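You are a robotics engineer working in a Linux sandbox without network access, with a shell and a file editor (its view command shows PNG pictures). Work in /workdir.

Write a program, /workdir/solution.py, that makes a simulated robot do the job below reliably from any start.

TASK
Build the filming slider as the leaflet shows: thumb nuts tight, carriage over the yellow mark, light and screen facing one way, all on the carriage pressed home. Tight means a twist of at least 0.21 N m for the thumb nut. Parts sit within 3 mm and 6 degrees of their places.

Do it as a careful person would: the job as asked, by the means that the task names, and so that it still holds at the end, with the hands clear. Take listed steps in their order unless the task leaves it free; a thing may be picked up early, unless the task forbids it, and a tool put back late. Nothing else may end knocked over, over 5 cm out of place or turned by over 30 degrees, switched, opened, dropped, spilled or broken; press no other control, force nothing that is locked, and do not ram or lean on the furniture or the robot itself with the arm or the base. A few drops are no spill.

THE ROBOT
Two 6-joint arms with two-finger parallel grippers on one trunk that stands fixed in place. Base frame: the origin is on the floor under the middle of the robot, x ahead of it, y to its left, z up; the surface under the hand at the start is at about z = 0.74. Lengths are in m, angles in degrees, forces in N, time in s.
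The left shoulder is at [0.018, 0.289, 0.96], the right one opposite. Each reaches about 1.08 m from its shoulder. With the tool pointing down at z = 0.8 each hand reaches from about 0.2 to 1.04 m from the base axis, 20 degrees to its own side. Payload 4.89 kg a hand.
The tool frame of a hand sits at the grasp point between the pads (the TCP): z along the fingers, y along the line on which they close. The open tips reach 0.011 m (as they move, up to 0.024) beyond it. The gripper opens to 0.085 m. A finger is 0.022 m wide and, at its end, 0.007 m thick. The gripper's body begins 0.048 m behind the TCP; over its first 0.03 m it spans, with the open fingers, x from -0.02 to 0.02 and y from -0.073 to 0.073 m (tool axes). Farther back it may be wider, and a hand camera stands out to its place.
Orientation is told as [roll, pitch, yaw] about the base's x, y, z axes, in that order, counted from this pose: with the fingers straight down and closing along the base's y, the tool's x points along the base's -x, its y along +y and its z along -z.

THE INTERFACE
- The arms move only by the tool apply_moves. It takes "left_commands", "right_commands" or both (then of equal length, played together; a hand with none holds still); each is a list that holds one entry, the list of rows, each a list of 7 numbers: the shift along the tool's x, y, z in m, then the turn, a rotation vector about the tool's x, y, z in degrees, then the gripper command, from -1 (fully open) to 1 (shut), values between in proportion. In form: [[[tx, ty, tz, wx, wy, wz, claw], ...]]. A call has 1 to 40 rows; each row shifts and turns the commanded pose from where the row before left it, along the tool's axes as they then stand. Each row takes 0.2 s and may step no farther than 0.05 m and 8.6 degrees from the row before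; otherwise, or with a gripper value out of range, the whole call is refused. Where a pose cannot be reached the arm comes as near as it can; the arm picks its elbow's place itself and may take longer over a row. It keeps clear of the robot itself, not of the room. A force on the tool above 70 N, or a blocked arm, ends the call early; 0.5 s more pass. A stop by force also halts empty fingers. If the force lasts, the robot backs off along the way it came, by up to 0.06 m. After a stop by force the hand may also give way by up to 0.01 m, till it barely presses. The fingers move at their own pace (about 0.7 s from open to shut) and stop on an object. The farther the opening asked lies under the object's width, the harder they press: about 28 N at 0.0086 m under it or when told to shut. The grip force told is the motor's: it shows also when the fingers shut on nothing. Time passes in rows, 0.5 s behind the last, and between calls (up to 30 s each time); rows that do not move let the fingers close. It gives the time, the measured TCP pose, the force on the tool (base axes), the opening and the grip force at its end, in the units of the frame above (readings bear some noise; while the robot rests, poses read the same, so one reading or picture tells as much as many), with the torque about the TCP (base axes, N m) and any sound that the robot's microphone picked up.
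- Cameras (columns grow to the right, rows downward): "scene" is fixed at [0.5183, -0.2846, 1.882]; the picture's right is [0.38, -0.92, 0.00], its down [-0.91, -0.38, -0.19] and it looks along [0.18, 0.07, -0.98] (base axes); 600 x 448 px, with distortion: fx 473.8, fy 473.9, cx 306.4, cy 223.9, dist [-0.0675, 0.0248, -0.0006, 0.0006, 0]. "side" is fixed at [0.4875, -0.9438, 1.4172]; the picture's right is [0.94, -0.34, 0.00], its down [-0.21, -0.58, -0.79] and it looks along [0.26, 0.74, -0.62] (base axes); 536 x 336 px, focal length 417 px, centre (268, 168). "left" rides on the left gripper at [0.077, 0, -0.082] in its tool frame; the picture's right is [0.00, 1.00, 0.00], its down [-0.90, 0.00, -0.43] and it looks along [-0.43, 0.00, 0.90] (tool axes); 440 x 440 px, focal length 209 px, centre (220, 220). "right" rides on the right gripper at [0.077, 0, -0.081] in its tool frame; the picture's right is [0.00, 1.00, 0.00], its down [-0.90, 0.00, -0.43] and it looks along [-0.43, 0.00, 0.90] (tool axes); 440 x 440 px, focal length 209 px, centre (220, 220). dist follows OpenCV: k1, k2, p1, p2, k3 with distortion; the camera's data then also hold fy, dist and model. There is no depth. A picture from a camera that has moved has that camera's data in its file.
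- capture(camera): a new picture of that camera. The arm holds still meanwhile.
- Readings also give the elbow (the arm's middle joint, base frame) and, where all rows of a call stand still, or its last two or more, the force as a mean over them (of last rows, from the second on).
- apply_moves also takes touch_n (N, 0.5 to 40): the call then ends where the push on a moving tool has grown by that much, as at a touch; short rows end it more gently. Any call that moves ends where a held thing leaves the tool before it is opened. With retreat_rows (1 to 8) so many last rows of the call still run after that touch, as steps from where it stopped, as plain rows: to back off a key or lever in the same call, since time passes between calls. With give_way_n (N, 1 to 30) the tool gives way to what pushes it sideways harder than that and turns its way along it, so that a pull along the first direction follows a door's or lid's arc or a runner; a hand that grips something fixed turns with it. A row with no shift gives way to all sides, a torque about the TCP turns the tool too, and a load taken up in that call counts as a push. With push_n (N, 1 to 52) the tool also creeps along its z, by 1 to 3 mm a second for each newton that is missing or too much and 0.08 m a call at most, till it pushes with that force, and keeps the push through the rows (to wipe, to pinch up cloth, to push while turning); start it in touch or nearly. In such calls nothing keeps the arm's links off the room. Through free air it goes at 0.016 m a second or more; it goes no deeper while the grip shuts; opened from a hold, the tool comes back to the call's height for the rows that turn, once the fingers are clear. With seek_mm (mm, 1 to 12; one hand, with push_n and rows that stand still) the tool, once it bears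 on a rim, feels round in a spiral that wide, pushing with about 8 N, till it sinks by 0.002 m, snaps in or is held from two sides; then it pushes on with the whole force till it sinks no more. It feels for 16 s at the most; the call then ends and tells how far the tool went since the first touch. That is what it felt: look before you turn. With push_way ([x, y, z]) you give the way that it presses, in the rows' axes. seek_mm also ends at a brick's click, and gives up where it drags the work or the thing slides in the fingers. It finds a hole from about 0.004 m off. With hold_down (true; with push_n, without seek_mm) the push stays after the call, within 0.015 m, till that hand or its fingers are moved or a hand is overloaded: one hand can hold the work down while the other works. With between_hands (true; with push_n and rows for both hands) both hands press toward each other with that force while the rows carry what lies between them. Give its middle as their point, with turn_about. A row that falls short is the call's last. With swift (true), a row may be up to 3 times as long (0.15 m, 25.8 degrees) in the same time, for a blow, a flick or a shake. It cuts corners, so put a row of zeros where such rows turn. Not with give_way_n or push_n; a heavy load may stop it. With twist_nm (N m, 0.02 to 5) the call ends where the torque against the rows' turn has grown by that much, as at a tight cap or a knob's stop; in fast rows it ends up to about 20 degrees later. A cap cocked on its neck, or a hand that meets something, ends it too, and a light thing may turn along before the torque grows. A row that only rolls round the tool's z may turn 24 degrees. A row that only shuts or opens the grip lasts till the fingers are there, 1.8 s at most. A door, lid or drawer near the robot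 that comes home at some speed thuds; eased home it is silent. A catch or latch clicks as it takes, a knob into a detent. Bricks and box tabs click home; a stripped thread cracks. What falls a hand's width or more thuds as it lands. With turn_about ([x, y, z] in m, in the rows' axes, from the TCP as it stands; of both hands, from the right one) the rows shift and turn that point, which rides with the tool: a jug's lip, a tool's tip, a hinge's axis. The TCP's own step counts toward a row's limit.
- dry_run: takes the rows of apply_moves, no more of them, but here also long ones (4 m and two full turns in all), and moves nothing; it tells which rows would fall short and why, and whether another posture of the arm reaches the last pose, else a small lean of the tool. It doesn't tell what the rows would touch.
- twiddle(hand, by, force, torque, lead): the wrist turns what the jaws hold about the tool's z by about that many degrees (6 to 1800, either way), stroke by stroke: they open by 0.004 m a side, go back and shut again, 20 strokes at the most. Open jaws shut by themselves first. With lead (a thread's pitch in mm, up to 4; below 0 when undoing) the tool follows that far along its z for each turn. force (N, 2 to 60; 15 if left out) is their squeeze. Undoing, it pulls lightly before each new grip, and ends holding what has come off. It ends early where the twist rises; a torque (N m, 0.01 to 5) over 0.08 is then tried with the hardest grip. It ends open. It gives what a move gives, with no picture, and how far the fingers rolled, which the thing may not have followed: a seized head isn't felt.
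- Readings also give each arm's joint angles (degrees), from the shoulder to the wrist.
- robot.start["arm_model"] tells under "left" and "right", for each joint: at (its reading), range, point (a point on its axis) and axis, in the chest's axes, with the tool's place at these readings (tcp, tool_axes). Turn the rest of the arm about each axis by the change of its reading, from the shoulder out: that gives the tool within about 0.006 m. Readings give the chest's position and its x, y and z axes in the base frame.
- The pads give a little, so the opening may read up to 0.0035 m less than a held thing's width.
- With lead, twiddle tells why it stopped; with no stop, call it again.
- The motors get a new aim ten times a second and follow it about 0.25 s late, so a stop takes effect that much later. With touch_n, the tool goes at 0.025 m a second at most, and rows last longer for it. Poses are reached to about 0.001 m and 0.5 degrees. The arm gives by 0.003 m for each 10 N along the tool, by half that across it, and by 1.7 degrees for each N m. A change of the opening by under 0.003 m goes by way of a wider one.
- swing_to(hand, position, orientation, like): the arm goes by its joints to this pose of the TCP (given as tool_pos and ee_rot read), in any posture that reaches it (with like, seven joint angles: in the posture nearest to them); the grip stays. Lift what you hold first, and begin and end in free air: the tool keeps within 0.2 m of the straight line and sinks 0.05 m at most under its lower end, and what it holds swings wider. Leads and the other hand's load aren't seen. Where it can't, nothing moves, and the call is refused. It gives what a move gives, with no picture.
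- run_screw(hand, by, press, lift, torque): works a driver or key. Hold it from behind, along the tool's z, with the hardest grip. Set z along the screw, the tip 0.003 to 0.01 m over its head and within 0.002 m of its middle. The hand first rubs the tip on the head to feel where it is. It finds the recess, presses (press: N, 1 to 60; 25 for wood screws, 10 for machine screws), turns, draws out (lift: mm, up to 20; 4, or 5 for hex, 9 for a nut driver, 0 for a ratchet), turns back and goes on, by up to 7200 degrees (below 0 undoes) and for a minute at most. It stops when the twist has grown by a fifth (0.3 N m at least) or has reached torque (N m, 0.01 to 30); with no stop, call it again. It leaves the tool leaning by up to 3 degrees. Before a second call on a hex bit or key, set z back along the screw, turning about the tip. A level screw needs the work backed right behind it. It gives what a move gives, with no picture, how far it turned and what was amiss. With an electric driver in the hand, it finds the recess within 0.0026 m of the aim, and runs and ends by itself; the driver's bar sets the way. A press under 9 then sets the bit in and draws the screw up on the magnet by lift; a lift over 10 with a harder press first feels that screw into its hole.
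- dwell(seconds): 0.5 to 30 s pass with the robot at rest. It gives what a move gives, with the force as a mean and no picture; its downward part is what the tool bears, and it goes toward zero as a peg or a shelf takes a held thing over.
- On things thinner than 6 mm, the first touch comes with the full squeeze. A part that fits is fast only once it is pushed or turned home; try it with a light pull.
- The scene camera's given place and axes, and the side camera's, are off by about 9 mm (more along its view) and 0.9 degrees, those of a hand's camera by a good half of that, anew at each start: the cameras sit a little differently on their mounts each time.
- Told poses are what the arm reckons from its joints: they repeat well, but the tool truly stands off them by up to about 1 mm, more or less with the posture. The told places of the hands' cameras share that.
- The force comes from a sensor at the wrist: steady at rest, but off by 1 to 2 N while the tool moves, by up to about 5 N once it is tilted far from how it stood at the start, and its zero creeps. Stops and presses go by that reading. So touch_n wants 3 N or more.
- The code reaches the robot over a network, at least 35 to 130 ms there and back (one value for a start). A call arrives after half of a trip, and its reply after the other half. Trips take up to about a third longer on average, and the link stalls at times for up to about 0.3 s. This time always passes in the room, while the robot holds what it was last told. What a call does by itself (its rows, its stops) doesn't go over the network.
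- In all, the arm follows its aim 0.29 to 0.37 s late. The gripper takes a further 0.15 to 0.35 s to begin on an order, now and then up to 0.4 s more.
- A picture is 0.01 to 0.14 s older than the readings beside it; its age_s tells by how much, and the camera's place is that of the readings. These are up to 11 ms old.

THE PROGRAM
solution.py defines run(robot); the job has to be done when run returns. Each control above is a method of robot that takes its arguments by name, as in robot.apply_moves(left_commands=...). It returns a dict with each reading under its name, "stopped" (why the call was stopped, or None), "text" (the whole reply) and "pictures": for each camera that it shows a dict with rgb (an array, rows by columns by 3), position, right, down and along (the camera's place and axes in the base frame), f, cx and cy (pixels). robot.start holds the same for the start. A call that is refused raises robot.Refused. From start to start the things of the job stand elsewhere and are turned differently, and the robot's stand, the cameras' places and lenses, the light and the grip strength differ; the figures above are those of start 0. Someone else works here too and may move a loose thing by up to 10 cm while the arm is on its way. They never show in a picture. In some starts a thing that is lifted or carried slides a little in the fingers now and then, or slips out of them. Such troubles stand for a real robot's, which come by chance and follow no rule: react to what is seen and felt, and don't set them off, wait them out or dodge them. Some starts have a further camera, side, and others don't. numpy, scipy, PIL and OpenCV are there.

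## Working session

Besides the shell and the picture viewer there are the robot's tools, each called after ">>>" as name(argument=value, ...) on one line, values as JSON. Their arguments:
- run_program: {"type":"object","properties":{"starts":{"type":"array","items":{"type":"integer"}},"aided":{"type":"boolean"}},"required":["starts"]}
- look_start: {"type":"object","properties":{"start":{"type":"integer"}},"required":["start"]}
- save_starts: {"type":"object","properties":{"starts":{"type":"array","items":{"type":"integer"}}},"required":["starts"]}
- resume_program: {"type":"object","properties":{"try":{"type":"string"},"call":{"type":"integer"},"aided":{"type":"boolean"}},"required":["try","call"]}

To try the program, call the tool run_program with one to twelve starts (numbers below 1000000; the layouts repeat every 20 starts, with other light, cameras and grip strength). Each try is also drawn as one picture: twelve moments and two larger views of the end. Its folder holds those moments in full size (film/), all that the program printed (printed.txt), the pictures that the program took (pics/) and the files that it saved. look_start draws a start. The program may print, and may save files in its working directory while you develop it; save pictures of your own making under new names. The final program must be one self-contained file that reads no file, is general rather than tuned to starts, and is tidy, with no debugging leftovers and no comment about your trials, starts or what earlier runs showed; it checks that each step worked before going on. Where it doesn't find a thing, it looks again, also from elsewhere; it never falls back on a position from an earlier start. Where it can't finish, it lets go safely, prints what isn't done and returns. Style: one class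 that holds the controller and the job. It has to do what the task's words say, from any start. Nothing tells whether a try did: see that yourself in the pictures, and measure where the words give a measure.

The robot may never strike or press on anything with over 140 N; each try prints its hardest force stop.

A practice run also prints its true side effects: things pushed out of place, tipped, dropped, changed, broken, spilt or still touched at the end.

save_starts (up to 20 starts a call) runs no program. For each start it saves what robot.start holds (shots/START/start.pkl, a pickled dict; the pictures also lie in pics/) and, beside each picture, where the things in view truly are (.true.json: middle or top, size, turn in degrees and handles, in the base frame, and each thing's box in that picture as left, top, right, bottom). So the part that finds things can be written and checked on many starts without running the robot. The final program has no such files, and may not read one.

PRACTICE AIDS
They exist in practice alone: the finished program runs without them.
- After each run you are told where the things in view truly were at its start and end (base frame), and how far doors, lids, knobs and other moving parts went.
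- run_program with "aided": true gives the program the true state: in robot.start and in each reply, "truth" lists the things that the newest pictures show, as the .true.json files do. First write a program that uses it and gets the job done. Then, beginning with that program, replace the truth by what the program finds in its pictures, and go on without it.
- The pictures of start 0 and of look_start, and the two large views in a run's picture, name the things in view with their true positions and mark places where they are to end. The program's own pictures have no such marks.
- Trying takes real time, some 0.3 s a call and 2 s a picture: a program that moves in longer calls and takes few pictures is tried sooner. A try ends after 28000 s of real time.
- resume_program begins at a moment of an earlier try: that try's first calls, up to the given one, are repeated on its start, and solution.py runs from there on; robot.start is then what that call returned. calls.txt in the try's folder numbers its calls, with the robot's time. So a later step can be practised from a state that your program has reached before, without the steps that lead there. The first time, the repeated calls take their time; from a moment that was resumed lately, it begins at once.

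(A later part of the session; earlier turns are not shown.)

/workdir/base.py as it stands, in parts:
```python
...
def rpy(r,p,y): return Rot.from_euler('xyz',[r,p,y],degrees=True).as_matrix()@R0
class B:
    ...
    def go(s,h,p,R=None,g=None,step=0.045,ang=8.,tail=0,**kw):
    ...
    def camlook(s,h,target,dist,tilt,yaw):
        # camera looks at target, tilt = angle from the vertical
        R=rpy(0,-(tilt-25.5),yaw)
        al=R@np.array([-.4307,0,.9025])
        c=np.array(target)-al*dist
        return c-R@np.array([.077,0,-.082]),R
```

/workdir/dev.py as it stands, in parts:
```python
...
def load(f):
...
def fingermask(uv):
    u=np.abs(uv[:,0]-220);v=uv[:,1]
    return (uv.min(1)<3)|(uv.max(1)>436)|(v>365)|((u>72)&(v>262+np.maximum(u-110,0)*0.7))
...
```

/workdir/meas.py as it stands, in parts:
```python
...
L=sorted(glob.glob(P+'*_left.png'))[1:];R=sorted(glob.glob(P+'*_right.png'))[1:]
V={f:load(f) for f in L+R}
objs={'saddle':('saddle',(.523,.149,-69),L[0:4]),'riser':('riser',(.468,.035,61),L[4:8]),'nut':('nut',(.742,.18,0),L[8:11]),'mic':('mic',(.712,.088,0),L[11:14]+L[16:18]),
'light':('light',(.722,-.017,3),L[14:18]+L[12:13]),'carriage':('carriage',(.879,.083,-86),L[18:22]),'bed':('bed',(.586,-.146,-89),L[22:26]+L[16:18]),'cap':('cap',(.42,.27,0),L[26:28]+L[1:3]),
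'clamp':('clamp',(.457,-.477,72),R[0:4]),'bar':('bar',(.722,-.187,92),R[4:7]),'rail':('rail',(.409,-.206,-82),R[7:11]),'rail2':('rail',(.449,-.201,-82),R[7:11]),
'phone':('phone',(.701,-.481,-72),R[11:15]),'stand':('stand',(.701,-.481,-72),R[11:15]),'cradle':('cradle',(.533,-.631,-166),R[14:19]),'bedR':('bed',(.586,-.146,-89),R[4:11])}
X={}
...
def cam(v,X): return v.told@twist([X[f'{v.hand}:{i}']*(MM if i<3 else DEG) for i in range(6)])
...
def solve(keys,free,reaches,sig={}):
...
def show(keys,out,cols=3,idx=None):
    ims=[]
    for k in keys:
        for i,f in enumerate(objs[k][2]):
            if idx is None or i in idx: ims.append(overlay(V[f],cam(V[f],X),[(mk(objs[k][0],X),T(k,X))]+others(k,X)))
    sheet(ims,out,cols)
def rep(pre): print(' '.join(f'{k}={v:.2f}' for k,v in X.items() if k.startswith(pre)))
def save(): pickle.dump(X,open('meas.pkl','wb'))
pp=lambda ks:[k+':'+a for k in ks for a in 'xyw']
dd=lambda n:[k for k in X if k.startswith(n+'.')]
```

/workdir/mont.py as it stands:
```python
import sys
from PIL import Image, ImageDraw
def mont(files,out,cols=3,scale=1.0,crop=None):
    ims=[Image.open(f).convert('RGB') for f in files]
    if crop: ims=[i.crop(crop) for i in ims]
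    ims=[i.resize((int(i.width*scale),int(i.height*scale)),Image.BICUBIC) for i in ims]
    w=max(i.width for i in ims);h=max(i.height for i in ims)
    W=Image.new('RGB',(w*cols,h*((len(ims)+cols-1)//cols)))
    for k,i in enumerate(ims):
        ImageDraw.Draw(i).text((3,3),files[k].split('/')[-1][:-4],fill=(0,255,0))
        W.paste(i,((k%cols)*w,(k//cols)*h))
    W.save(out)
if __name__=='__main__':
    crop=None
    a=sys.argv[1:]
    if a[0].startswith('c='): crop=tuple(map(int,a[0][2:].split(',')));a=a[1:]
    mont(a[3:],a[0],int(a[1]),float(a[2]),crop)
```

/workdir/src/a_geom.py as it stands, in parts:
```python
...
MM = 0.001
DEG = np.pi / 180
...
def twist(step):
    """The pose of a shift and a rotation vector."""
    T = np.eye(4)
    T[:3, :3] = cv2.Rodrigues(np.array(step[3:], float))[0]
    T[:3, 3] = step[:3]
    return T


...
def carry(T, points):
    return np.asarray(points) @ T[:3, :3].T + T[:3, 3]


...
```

View /workdir/v/a.png

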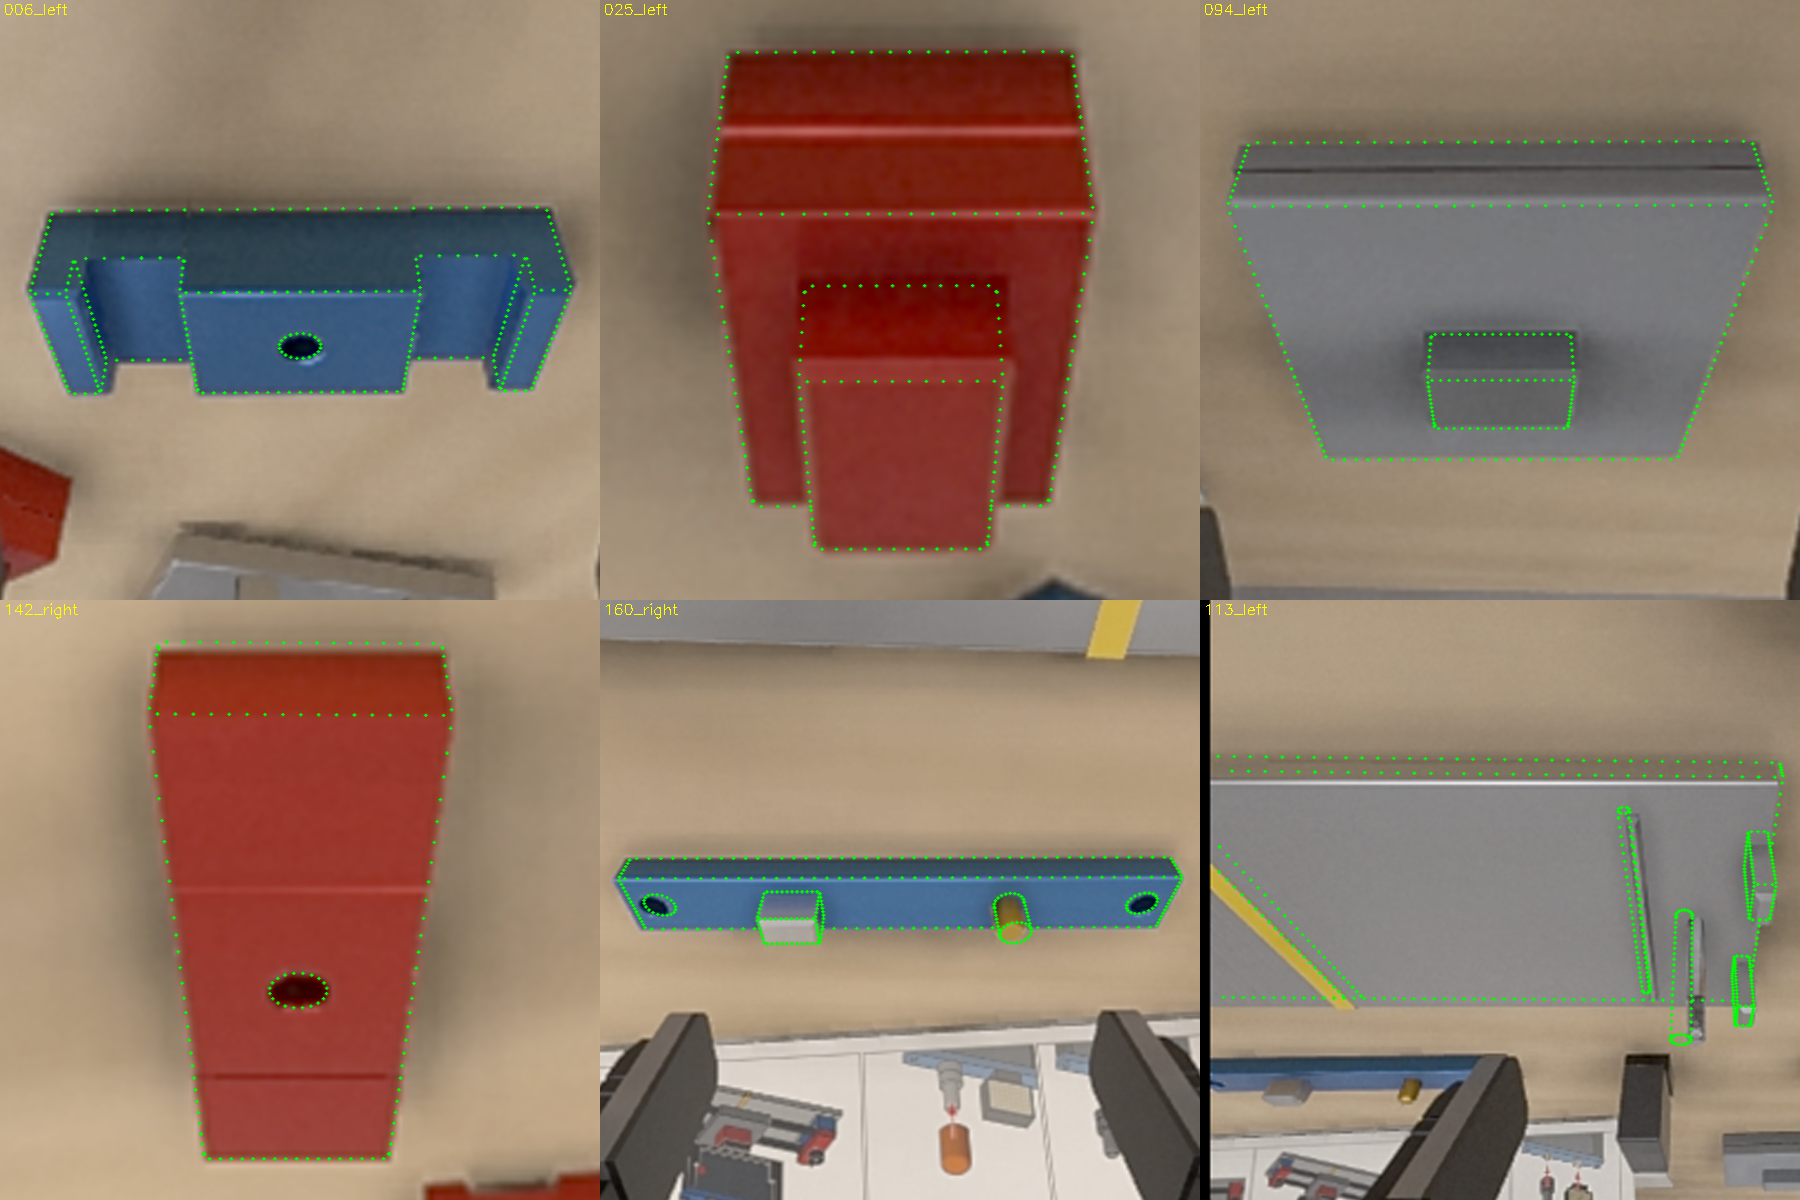

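```bash
cd /workdir; time python3 - <<'E'
from meas import *
X.update({'bed.sx':154,'bed.rx':136,'bed.px':173,'bed.h':12,'riser.tl':32,'riser.tw':20,'carriage.tl':32,'carriage.tw':20,'saddle.b':38})
# cap position by colour
v=V[L[27]];C=cam(v,X);a=v.rgb.astype(int);m=(a[...,0]>180)&(a[...,0]-a[...,2]>130)
ys,xs=np.nonzero(m);r=C[:3,:3]@np.r_[(np.array([xs.mean(),ys.mean()])-v.c)/v.f,1];p=C[:3,3]+r*(0.78-C[2,3])/r[2];X['cap:x'],X['cap:y']=p[:2]*1e3
fix={'saddle.w','saddle.l','clamp.w','clamp.l','riser.l','riser.w','carriage.l','carriage.w','bed.l','bed.w','bar.l','bar.w','rail.l','phone.l','cradle.l','light.l'}
for k in objs:
    solve([k],pp([k]),[6,5,4,3])
    if k not in('rail2','bedR'): solve([k],pp([k])+[d for d in dd(objs[k][0]) if d not in fix],[5,4,3,3])
ks=list(objs)
allp=pp(ks)+[k for k in X if ('.' in k and k not in fix) or k.startswith(('left:','right:'))]
solve(ks,allp,[3,3,2,2,2,2])
for n in ['left','right']+sorted({o[0] for o in objs.values()}): rep(n)
save()
show(['bed','cradle'],'v/a.png',3,[0,1,2,3,4])
E
```

```text
{'saddle': 0.47}
{'saddle': 0.36}
{'riser': 0.47}
{'riser': 0.26}
{'nut': 0.45}
{'nut': 0.38}
{'mic': 0.72}
{'mic': 0.53}
{'light': 0.96}
{'light': 0.63}
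{'carriage': 0.4}
{'carriage': 0.36}
{'bed': 0.79}
{'bed': 0.58}
{'cap': 1.67}
{'cap': 0.13}
{'clamp': 0.38}
{'clamp': 0.3}
{'bar': 0.37}
{'bar': 0.3}
{'rail': 0.48}
{'rail': 0.23}
{'rail2': 0.22}
{'phone': 0.59}
{'phone': 0.31}
{'stand': 1.44}
{'stand': 0.74}
{'cradle': 0.49}
{'cradle': 0.32}
{'bedR': 0.56}
{'saddle': 0.32, 'riser': 0.31, 'nut': 0.28, 'mic': 0.22, 'light': 0.38, 'carriage': 0.31, 'bed': 0.41, 'cap': 0.13, 'clamp': 0.23, 'bar': 0.29, 'rail': 0.19, 'rail2': 0.17, 'phone': 0.25, 'stand': 0.2, 'cradle': 0.26, 'bedR': 0.35}
left:0=-2.19 left:1=-1.23 left:2=3.59 left:3=0.56 left:4=0.42 left:5=-0.15
right:0=-0.44 right:1=-2.16 right:2=4.97 right:3=0.18 right:4=0.56 right:5=0.21
bar:x=722.61 bar:y=-188.39 bar:w=91.99 bar:z=740.00 bar.h=10.67 bar.l=180.00 bar.w=24.00 bar.pl=18.23 bar.pw=10.56 bar.ph=21.98 bar.px=-35.21 bar.d=8.26 bar.dh=22.84 bar.dx=35.27 bar.hole=8.46 bar.hx=81.59
bed:x=587.00 bed:y=-146.73 bed:w=-89.08 bed:z=740.00 bed.h=12.30 bed.yl=2.73 bed.w=110.00 bed.l=356.00 bed.foot=3.79 bed.rw=2.79 bed.rl=92.01 bed.rh=12.57 bed.rx=136.69 bed.pl=6.03 bed.pw=11.83 bed.ph=34.34 bed.px=174.26 bed.py=28.34 bed.sd=5.21 bed.sh=60.32 bed.sx=154.87 bedR:x=586.55 bedR:y=-146.33 bedR:w=-89.37 bedR:z=740.00
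cap:x=420.58 cap:y=276.18 cap:w=0.00 cap:z=740.00 cap.d=33.99 cap.h=38.95
carriage:x=878.42 carriage:y=82.26 carriage:w=-85.32 carriage:z=740.00 carriage.l=96.00 carriage.w=92.00 carriage.f=8.86 carriage.h=17.02 carriage.tl=32.22 carriage.tw=20.06 carriage.t=27.61 carriage.a=20.38 carriage.b=36.98
clamp:x=456.77 clamp:y=-477.09 clamp:w=71.67 clamp:z=740.00 clamp.w=30.00 clamp.l=90.00 clamp.h=12.15 clamp.f=4.64 clamp.a=19.48 clamp.b=37.08 clamp.hole=6.70
cradle:x=532.81 cradle:y=-631.85 cradle:w=-166.37 cradle:z=740.00 cradle.l=176.00 cradle.w=23.16 cradle.f=13.10 cradle.h=18.42 cradle.i=74.99 cradle.t=91.80 cradle.fl=49.47 cradle.fw=35.23 cradle.d=7.41 cradle.ph=101.44 cradle.px=81.05
light:x=722.20 light:y=-18.22 light:w=2.32 light:z=740.00 light.fl=31.50 light.fw=26.07 light.fh=12.73 light.l=56.00 light.w=21.16 light.h=52.12
mic:x=711.62 mic:y=87.54 mic:w=0.00 mic:z=740.00 mic.d=27.77 mic.h=25.27 mic.d2=17.68 mic.t=55.07
nut:x=741.99 nut:y=179.68 nut:w=-0.00 nut:z=740.00 nut.d=27.67 nut.h=16.49 nut.hole=6.05
phone:x=700.83 phone:y=-481.54 phone:w=-72.11 phone:z=740.00 phone.l=147.00 phone.w=7.99 phone.z=6.54 phone.h=73.77
rail:x=409.07 rail:y=-206.72 rail:w=-81.95 rail:z=740.00 rail.d=13.99 rail.l=338.00 rail.z=12.29 rail2:x=448.77 rail2:y=-201.71 rail2:w=-81.96 rail2:z=740.00
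riser:x=468.36 riser:y=34.13 riser:w=61.39 riser:z=740.00 riser.l=50.00 riser.w=36.00 riser.h=23.13 riser.tl=31.94 riser.tw=19.86 riser.t=34.77
saddle:x=522.97 saddle:y=148.93 saddle:w=-68.16 saddle:z=740.00 saddle.w=30.00 saddle.l=90.00 saddle.f=11.78 saddle.a=20.36 saddle.b=37.54 saddle.hm=19.62 saddle.he=19.61 saddle.hole=6.82
stand:x=701.21 stand:y=-483.46 stand:w=-72.03 stand:z=740.00 stand.l=84.70 stand.w=50.15 stand.h=19.39
real	0m14.198s
user	0m18.992s
sys	0m0.120s
```

View /workdir/v/a.png

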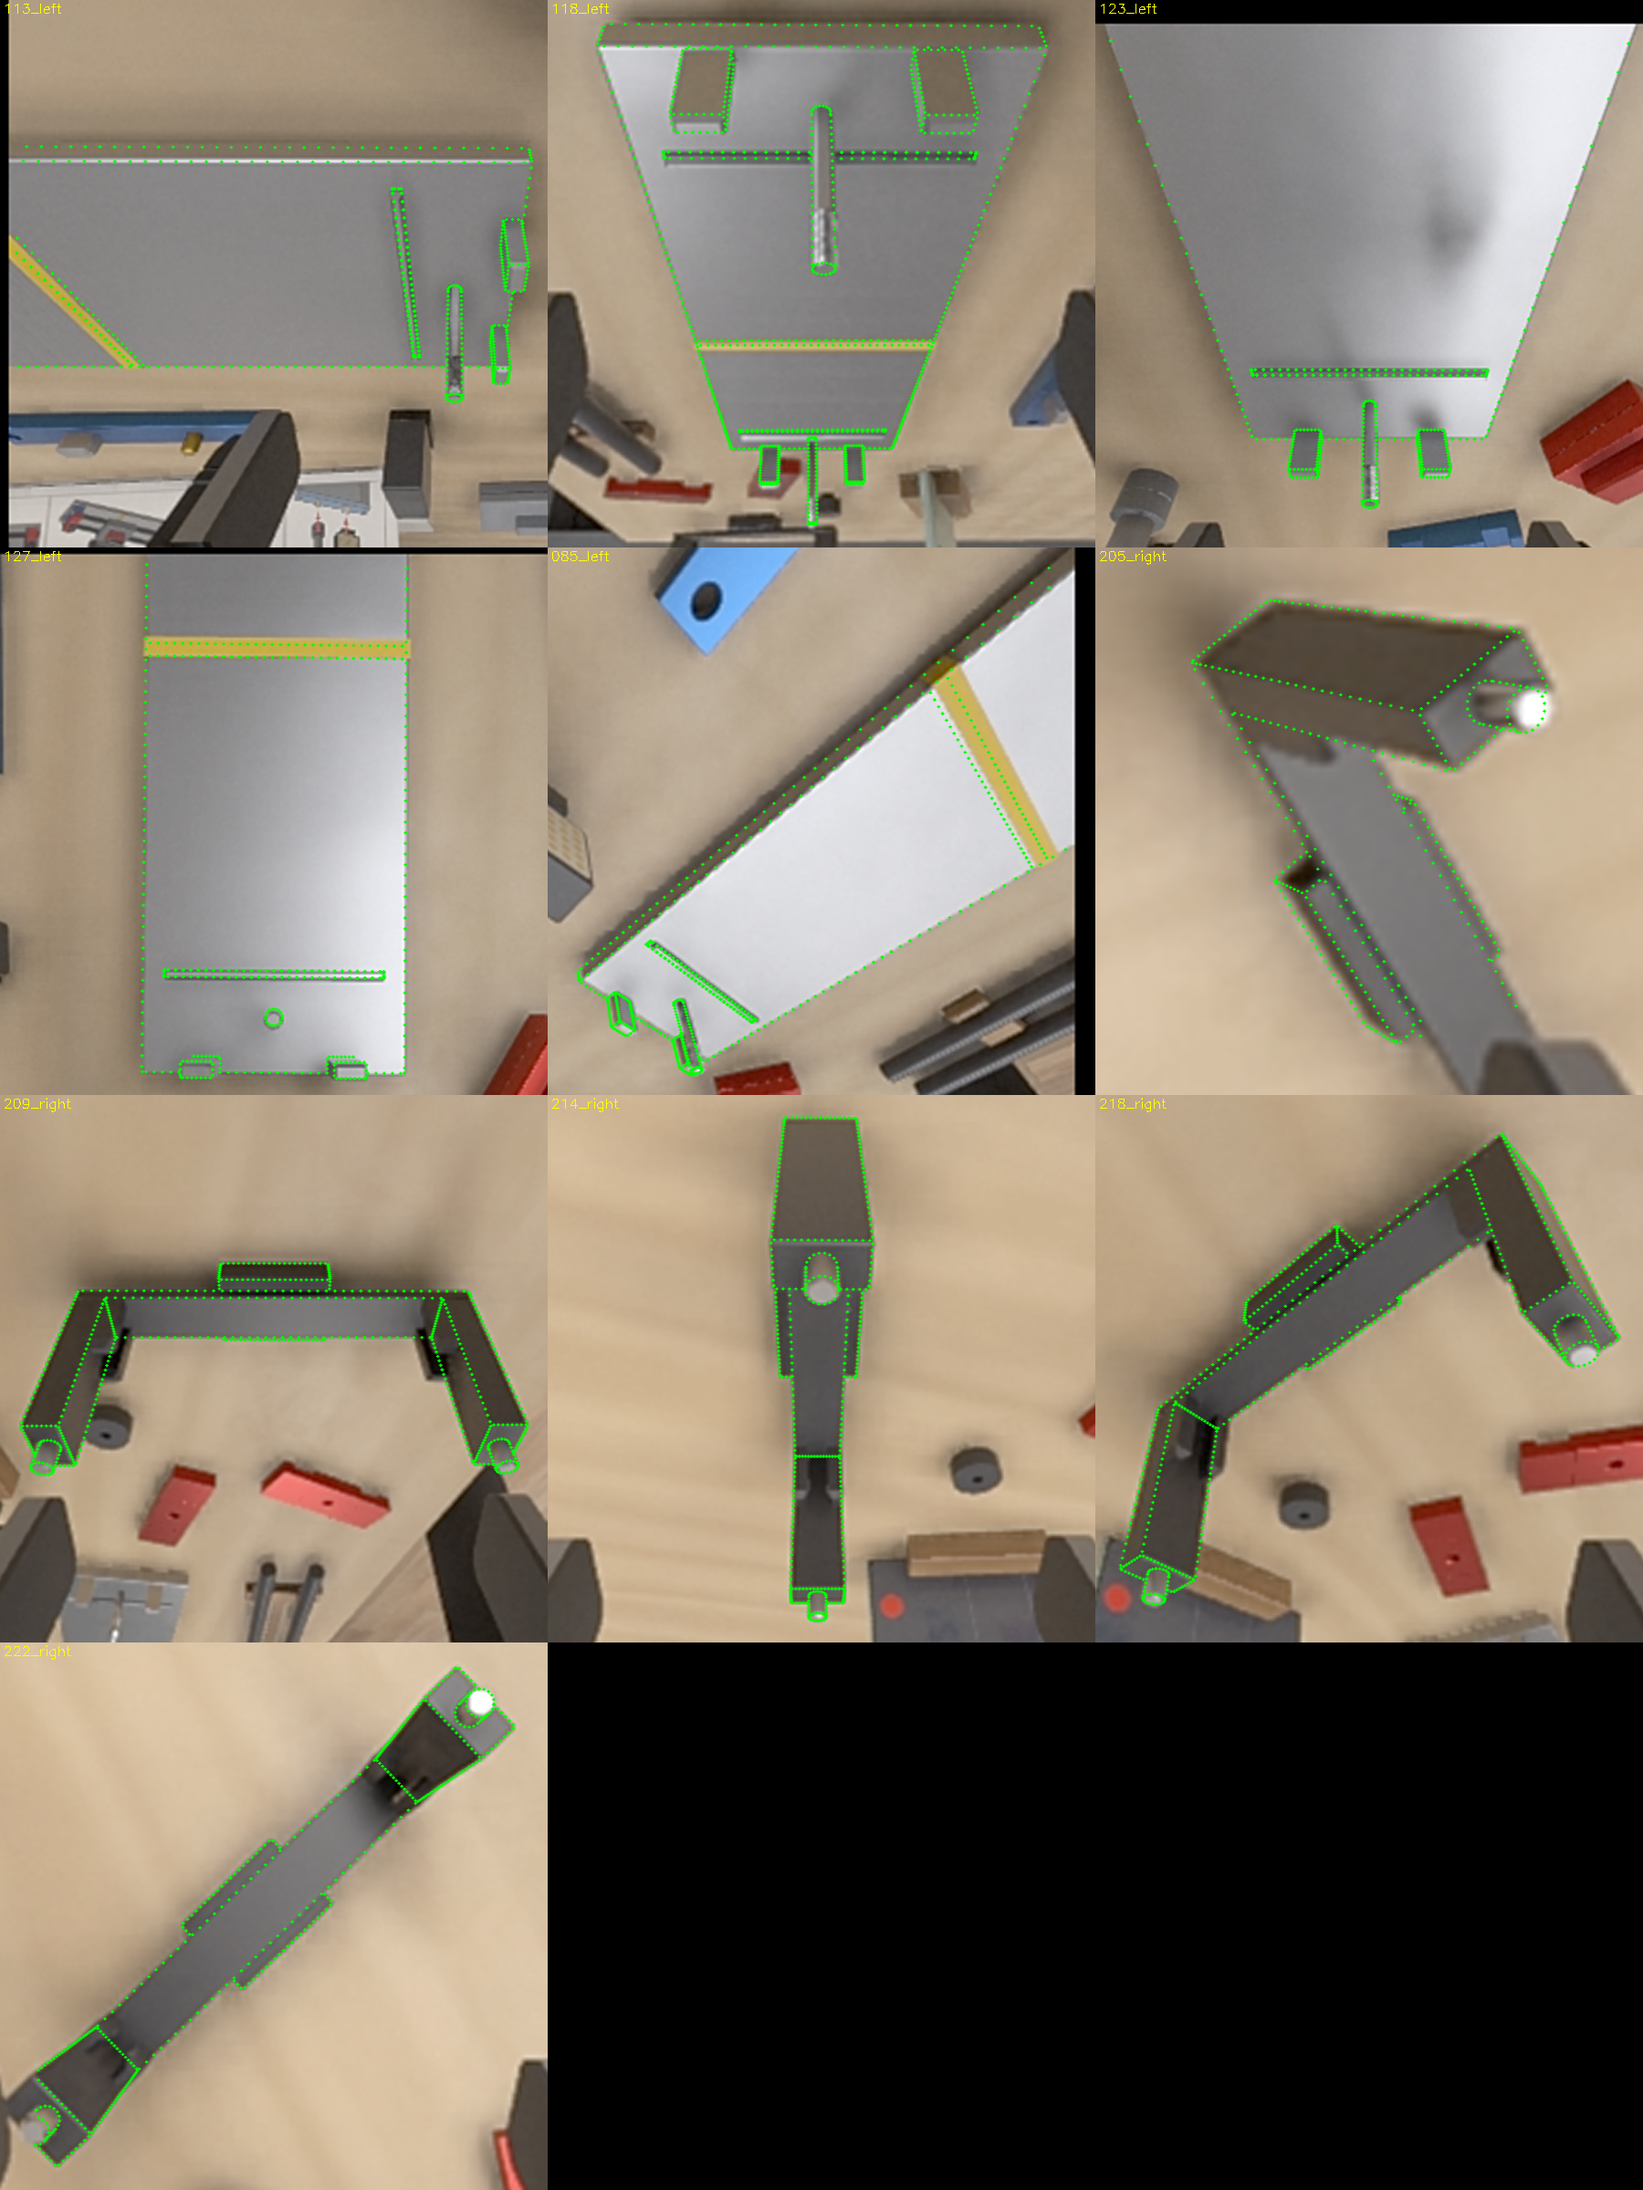

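```bash
cd /workdir; cat > ex1.py <<'E'
def run(robot):
    b=B(robot)
    def pr(r,h='right',t=''): print(t,r['clock'],r[h+'_tool_pos'],r[h+'_ee_rot'],r[h+'_contact_force'],r[h+'_grip_width'],r[h+'_finger_force'])
    r=b.go('right',[0.55,-0.3,0.95],rpy(0,0,30)); pr(r)
    for i in range(3): b.last=robot.dwell(seconds=0.5); pr(b.last,t='dwell')
    for i in range(4):
        b.last=robot.apply_moves(right_commands=[[[0.04*(-1)**i,0,0,0,0,8*(-1)**i,-1]]]); pr(b.last,t='rel')
    b.last=robot.dwell(seconds=1); pr(b.last,t='dwell')
    for i in range(5):
        b.last=robot.apply_moves(right_commands=[[[0,0,0.0002,0,0,0.1,-1]]]); pr(b.last,t='tiny')
    b.go('right',[0.42,-0.72,0.86],rpy(0,0,0)) if 0 else None
    b.go('right',[0.6,-0.2,1.0],rpy(0,0,0))
    b.go('left',[0.6,0.2,1.05],rpy(0,0,0))
    p,R=b.camlook('left',[0.57,-0.2,1.06],0.26,88,-90); r=b.go('left',p,R,tail=3); pr(r,'left'); print(p)
    robot.capture(camera='left')
    for g in (-1,-0.5,0,0.3,0.6,0.8,1):
        b.g['right']=g
        b.last=robot.apply_moves(right_commands=[[[0]*6+[g]]*3]); pr(b.last,t=f'g{g}')
        robot.capture(camera='right')
        if g in (0.3,1): robot.capture(camera='left')
    b.go('right',[0.6,-0.2,1.0],rpy(0,0,90),tail=3); robot.capture(camera='left')
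    b.go('right',[0.6,-0.2,1.0],rpy(0,0,90),g=0.3,tail=6); robot.capture(camera='left')
    b.go('right',[0.6,-0.2,1.0],rpy(0,0,90),g=-1,tail=6); robot.capture(camera='left')
    b.go('left',[0.5,0.35,1.1],rpy(0,0,0))
    for yw,tl,d,y in ((0,45,0.25,-0.2),(40,45,0.25,-0.2),(-40,45,0.25,-0.2),(0,25,0.3,-0.1),(70,25,0.3,-0.2),(-60,25,0.3,-0.3),(0,65,0.25,-0.3),(20,60,0.35,-0.1),(0,45,0.19,-0.2)):
        p,R=b.camlook('right',[0.88,y,0.87],d,tl,yw)
        r=b.go('right',p,R,tail=5); robot.capture(camera='right')
    print(robot.dry_run(right_commands=[[[-0.3,0,0,0,0,0,-1],[0.3,0,0,0,0,0,-1]]]))
E
cat base.py ex1.py > solution.py
```

```text
(no output)
```

>>> run_program(starts=[2])

```text
start 2: the program ran to its end; ended at 78 s after 60 calls; force stops 0; side effects: none; picture: runs/005_start2/film.png
truly, at the start (base frame, m): slider bed middle [0.586, -0.146, 0.77], turned -89.0 degrees; rail saddle middle [0.5, 0.282, 0.75], turned 161.0 degrees; carbon rail middle [0.409, -0.206, 0.751], turned -82.0 degrees; rail clamp middle [0.558, -0.436, 0.746], turned 169.0 degrees; rail saddle middle [0.523, 0.149, 0.75], turned -69.0 degrees; carbon rail middle [0.449, -0.201, 0.751], turned -82.0 degrees; rail clamp middle [0.457, -0.477, 0.746], turned 72.0 degrees; slider carriage middle [0.879, 0.083, 0.755], turned -86.0 degrees; phone middle [0.701, -0.481, 0.779], turned -72.0 degrees; thumb nut middle [0.742, 0.18, 0.748], turned 11.0 degrees; thumb nut middle [0.606, -0.524, 0.748], turned 108.0 degrees; riser block middle [0.468, 0.035, 0.758], turned 61.0 degrees; phone cradle middle [0.533, -0.631, 0.791], turned -166.0 degrees; top bar middle [0.722, -0.187, 0.751], turned 92.0 degrees; mini light panel middle [0.722, -0.017,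 0.766], turned 3.0 degrees; microphone middle [0.712, 0.088, 0.768], turned 129.0 degrees
truly, at the end (base frame, m): slider bed middle [0.586, -0.146, 0.77], turned -89.0 degrees; rail saddle middle [0.5, 0.282, 0.75], turned 161.0 degrees; carbon rail middle [0.409, -0.206, 0.751], turned -82.0 degrees; rail clamp middle [0.558, -0.436, 0.746], turned 169.0 degrees; rail saddle middle [0.523, 0.149, 0.75], turned -69.0 degrees; carbon rail middle [0.449, -0.201, 0.751], turned -82.0 degrees; rail clamp middle [0.457, -0.477, 0.746], turned 72.0 degrees; slider carriage middle [0.879, 0.083, 0.755], turned -86.0 degrees; phone middle [0.701, -0.481, 0.779], turned -72.0 degrees; thumb nut middle [0.742, 0.18, 0.748], turned 11.0 degrees; thumb nut middle [0.606, -0.524, 0.748], turned 108.0 degrees; riser block middle [0.468, 0.035, 0.758], turned 61.0 degrees; phone cradle middle [0.533, -0.631, 0.791], turned -166.0 degrees; top bar middle [0.722, -0.187, 0.751], turned 92.0 degrees; mini light panel middle [0.722, -0.017, 0.766], turned 3.0 degrees; microphone middle [0.712, 0.088, 0.768], turned 129.0 degrees
 2.1 [0.5492, -0.2998, 0.9496] [-0.1, 0.1, 29.9] [0.3, 0.0, 0.0] 0.0851 0.1
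dwell 3.2 [0.5493, -0.3003, 0.9496] [0.0, 0.0, 29.8] [0.0, -0.2, 0.0] 0.0851 0.1
dwell 4.2 [0.5493, -0.3003, 0.9496] [0.0, 0.0, 29.8] [-0.2, 0.1, 0.1] 0.0851 0.0
dwell 5.3 [0.5493, -0.3003, 0.9496] [0.0, 0.0, 29.8] [0.1, -0.2, 0.4] 0.0851 0.0
rel 6.2 [0.5154, -0.3204, 0.95] [0.1, -0.2, 22.3] [0.2, 0.2, -0.2] 0.0851 0.1
rel 7.2 [0.552, -0.3049, 0.9497] [0.0, 0.1, 30.0] [0.1, 0.4, -0.1] 0.0851 0.1
rel 8.1 [0.5178, -0.3245, 0.9503] [0.0, -0.2, 22.2] [-0.1, -0.2, -0.1] 0.0851 0.0
rel 9.0 [0.5541, -0.3103, 0.9502] [0.0, 0.0, 29.9] [-0.1, 0.0, -0.3] 0.0851 0.1
dwell 10.6 [0.5542, -0.3102, 0.9502] [0.0, -0.1, 29.9] [-0.5, 0.0, 0.1] 0.0851 0.1
tiny 11.5 [0.5542, -0.3102, 0.9502] [0.0, -0.1, 29.9] [-0.2, 0.3, 0.1] 0.0851 0.1
tiny 12.5 [0.5542, -0.3102, 0.9502] [0.0, -0.1, 29.9] [-0.2, 0.0, 0.1] 0.0851 0.1
tiny 13.4 [0.5542, -0.3102, 0.9493] [0.0, -0.1, 29.9] [-0.1, 0.1, 0.2] 0.0851 0.1
tiny 14.3 [0.5542, -0.3102, 0.9493] [0.0, -0.1, 29.9] [-0.3, 0.0, 0.4] 0.0851 0.1
tiny 15.3 [0.5542, -0.3102, 0.9493] [0.0, -0.1, 29.9] [-0.2, -0.2, 0.4] 0.0851 0.1
 22.5 [0.5707, -0.0485, 1.099] [-0.1, -62.3, -89.7] [-1.3, 5.0, 1.7] 0.0851 0.0
[ 0.57       -0.04844491  1.09945651]
g-1 23.9 [0.6011, -0.2002, 0.9998] [0.0, -0.1, -0.4] [0.2, 0.3, -0.2] 0.0851 0.1
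g-0.5 25.7 [0.6011, -0.2002, 0.9999] [0.0, -0.1, -0.4] [0.0, 0.0, 0.1] 0.0644 0.1
g0 27.5 [0.6011, -0.2002, 0.9999] [0.0, -0.1, -0.4] [-0.1, -0.1, 0.0] 0.0422 0.1
g0.3 29.3 [0.6011, -0.2002, 0.9999] [0.0, -0.1, -0.4] [0.0, 0.0, -0.2] 0.03 0.1
g0.6 31.1 [0.6011, -0.2002, 0.9999] [0.0, -0.1, -0.4] [-0.2, 0.1, -0.3] 0.0172 0.0
g0.8 32.9 [0.6011, -0.2002, 0.9999] [0.0, -0.1, -0.4] [0.1, 0.2, -0.5] 0.0083 0.0
g1 34.7 [0.6011, -0.2002, 0.9999] [0.0, -0.1, -0.4] [0.0, -0.3, -0.2] 0.0 34.4
{'stopped': None, 'text': 'right hand would fall short: row 1, 2 (row 1: joint 3 at its end (1 is at the shoulder); short by 0.138 m and 0.0 degrees; another posture of the arm reaches the last pose)', 'right hand would fall short': 'row 1, 2 (row 1: joint 3 at its end (1 is at the shoulder); short by 0.138 m and 0.0 degrees; another posture of the arm reaches the last pose)', 'pictures': {}}
```

```bash
cd /workdir; L=($(ls runs/005_start2/pics/*_left.png | tail -n +2)); R=($(ls runs/005_start2/pics/*_right.png| tail -n +2)); python3 mont.py c=70,90,370,350 v/a.png 3 2 ${L[@]};  python3 mont.py c=0,220,440,440 v/b.png 3 1.4 ${R[@]:0:4} ${R[@]:5:2}; ls runs/005_start2/pics/*.png | xargs -n1 basename | tr '\n' ' '
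```

```text
000_left.png 000_right.png 000_scene.png 000_side.png 022_left.png 024_right.png 026_right.png 028_right.png 031_right.png 032_left.png 034_right.png 037_right.png 039_right.png 040_left.png 043_left.png 045_left.png 047_left.png 051_right.png 054_right.png 056_right.png 059_right.png 061_right.png 064_right.png 066_right.png 069_right.png 071_right.png 
```

View /workdir/v/a.png

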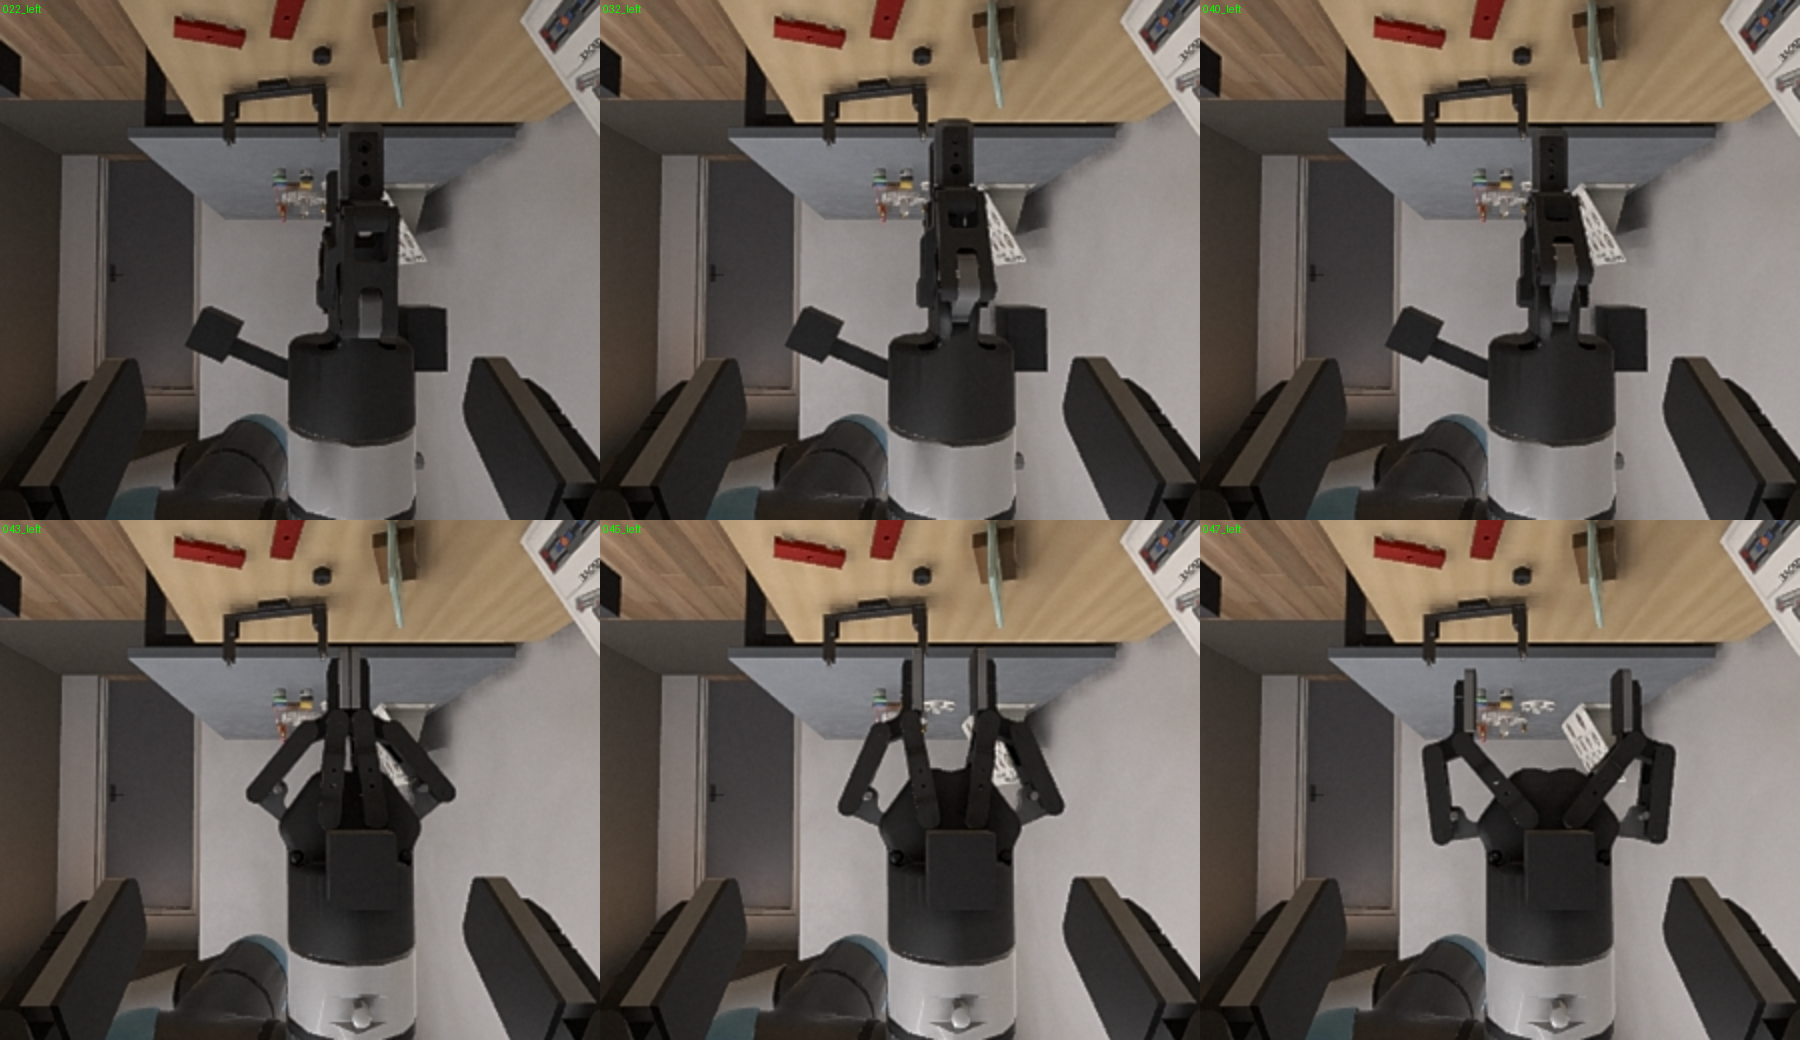

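View /workdir/v/b.png

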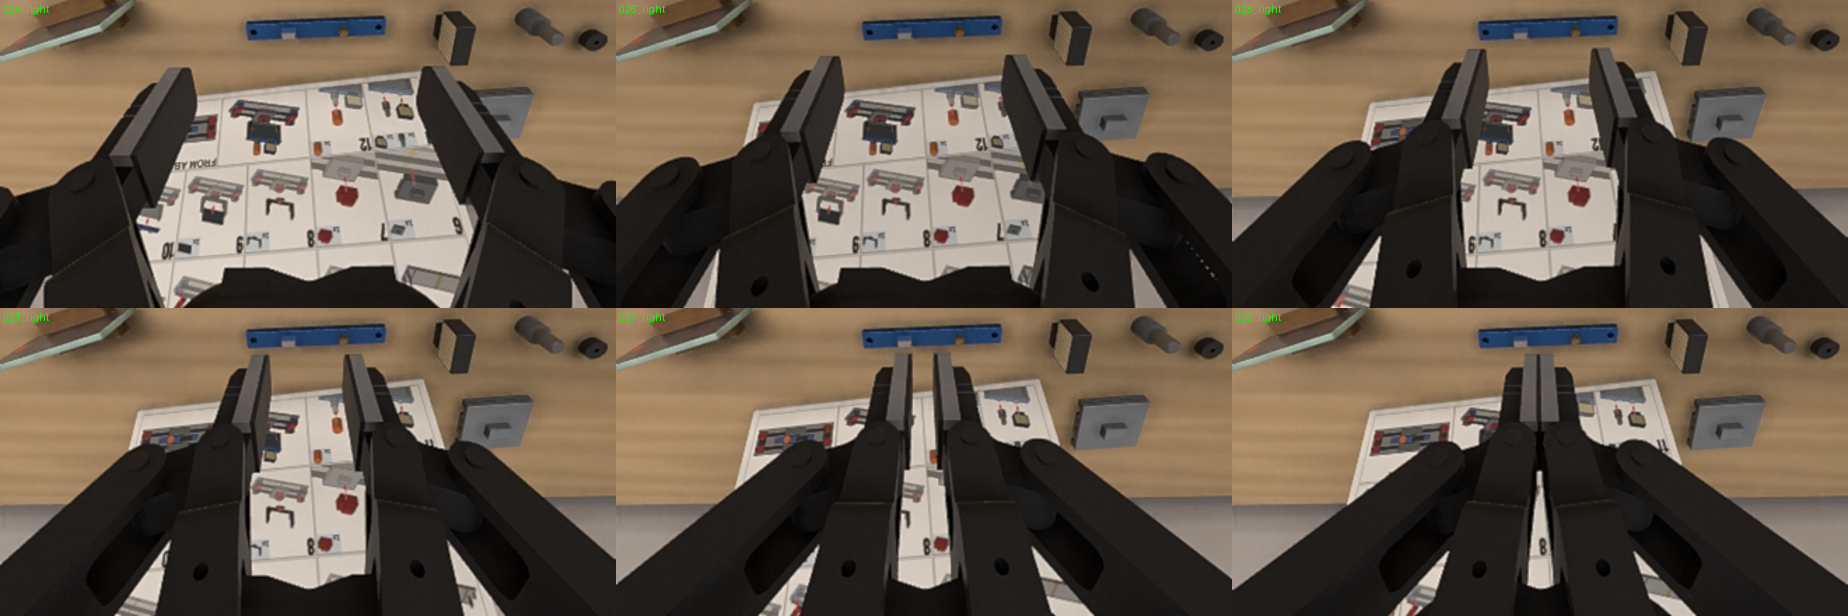

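```bash
cd /workdir; cat > ba.py <<'E'
from dev import *
from scipy.optimize import least_squares
F=sorted(glob.glob('runs/005_start2/pics/*_right.png'))[8:]
V=[load(f) for f in F]
sift=cv2.SIFT_create(contrastThreshold=0.02,enable_precise_upscale=True)
K=[]
for v in V:
    k,d=sift.detectAndCompute(cv2.cvtColor(v.rgb,cv2.COLOR_RGB2GRAY),None)
    p=np.array([a.pt for a in k]);ok=~fingermask(p)&(np.array([a.size for a in k])<7);K.append((p[ok],d[ok]))
pairs=[]
for i in range(len(V)):
    for j in range(i):
        m=[a for a,b in cv2.BFMatcher().knnMatch(K[i][1],K[j][1],k=2) if a.distance<0.75*b.distance]
        if len(m)<12: continue
        a=K[i][0][[x.queryIdx for x in m]];b=K[j][0][[x.trainIdx for x in m]]
        Hm,inl=cv2.findHomography(a,b,cv2.RANSAC,1.5)
        if inl is None or inl.sum()<12: continue
        inl=inl[:,0]>0;pairs.append((i,j,a[inl],b[inl]))
print(len(pairs),sum(len(p[2]) for p in pairs))
def res(x,free,perview):
    f,cx,cy,k1=np.array([209.1,219.5,219.5,0])+x[9:13]*free
    Cs=[v.told@twist(np.r_[x[:3]*MM,x[3:6]*DEG]) for v in V]
    if perview:
        e=x[13:].reshape(-1,6);Cs=[C@twist(np.r_[a[:3]*MM,a[3:]*DEG]) for C,a in zip(Cs,e)]
    n=np.array([x[6],x[7],1.]);r=[]
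    for i,j,a,b in pairs:
        q=(a-[cx,cy])/f;q=q*(1-k1*(q**2).sum(1))[:,None]
        d=np.c_[q,np.ones(len(q))]@Cs[i][:3,:3].T;o=Cs[i][:3,3]
        t=(x[8]-o@n)/(d@n);Pw=o+d*t[:,None]
        q=carry(inv(Cs[j]),Pw);q=q[:,:2]/q[:,2:];q=q*(1+k1*(q**2).sum(1))[:,None]
        r.append((q*f+[cx,cy]-b).ravel())
    r=np.concatenate(r)
    if perview: r=np.r_[r,(e/np.array([.5,.5,.5,.1,.1,.1])).ravel()*0.3]
    return r
for free,pv in (((0,0,0,0),0),((1,1,1,1),0),((0,0,0,0),1),((1,1,1,1),1)):
    x=np.zeros(13+6*len(V)*pv);x[6:9]=-1.2,-0.2,-0.17
    s=least_squares(res,x,args=(np.array(free),pv),x_scale='jac');s=least_squares(res,s.x,args=(np.array(free),pv),loss='soft_l1',f_scale=0.3,x_scale='jac')
    print(free,pv,np.round(s.x[:13],3),np.median(np.abs(s.fun)))
    if pv: print(np.round(s.x[13:].reshape(-1,6),2))
E
python3 ba.py
```

```text
36 2507
(0, 0, 0, 0) 0 [-0.334 -2.616  5.77   0.099  0.476  0.271 -1.716 -0.217 -0.612  0.
  0.     0.     0.   ] 0.22891578921419864
(1, 1, 1, 1) 0 [-0.317 -2.629  6.122  0.075  0.501  0.267 -1.716 -0.217 -0.612 -0.244
  0.11   0.114 -0.   ] 0.22538980887065918
(0, 0, 0, 0) 1 [-4.20000000e-01 -2.41600000e+00  5.55800000e+00  9.60000000e-02
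  4.98000000e-01  2.99000000e-01 -1.72100000e+00 -2.19000000e-01
 -6.15000000e-01 -6.02362293e+05 -3.90347420e+05  4.39330025e+05
  5.49777400e+05] 0.19487327656219122
[[-0.06  0.21 -0.22  0.    0.02 -0.01]
 [ 0.25  0.04 -0.04  0.01 -0.07 -0.03]
 [-0.2   0.02  0.08  0.02  0.04 -0.01]
 [ 0.01  0.13  0.17  0.05 -0.03  0.03]
 [ 0.03 -0.04 -0.06 -0.02  0.05  0.01]
 [ 0.09 -0.13 -0.17  0.02 -0.04  0.01]
 [-0.18 -0.28  0.06 -0.06  0.03  0.01]
 [-0.06  0.02  0.03 -0.02 -0.   -0.02]
 [ 0.12  0.01  0.12  0.   -0.    0.01]]
(1, 1, 1, 1) 1 [-5.900e-01 -2.533e+00  6.521e+00  8.100e-02  5.040e-01  2.840e-01
 -1.722e+00 -2.200e-01 -6.180e-01 -7.290e-01 -1.370e-01  1.960e-01
 -1.000e-03] 0.19189104534697776
[[-0.12  0.16 -0.13 -0.01  0.03 -0.01]
 [ 0.4  -0.01 -0.02  0.01 -0.13 -0.02]
 [-0.25 -0.09 -0.03  0.01  0.08 -0.  ]
 [-0.03  0.14  0.35  0.01 -0.    0.03]
 [ 0.04 -0.08 -0.07 -0.04  0.   -0.01]
 [ 0.22 -0.05 -0.27 -0.01 -0.05  0.01]
 [-0.27 -0.24 -0.05 -0.02  0.01  0.01]
 [-0.05  0.23  0.12  0.04  0.01  0.  ]
 [ 0.1  -0.06  0.15 -0.    0.02  0.  ]]
```

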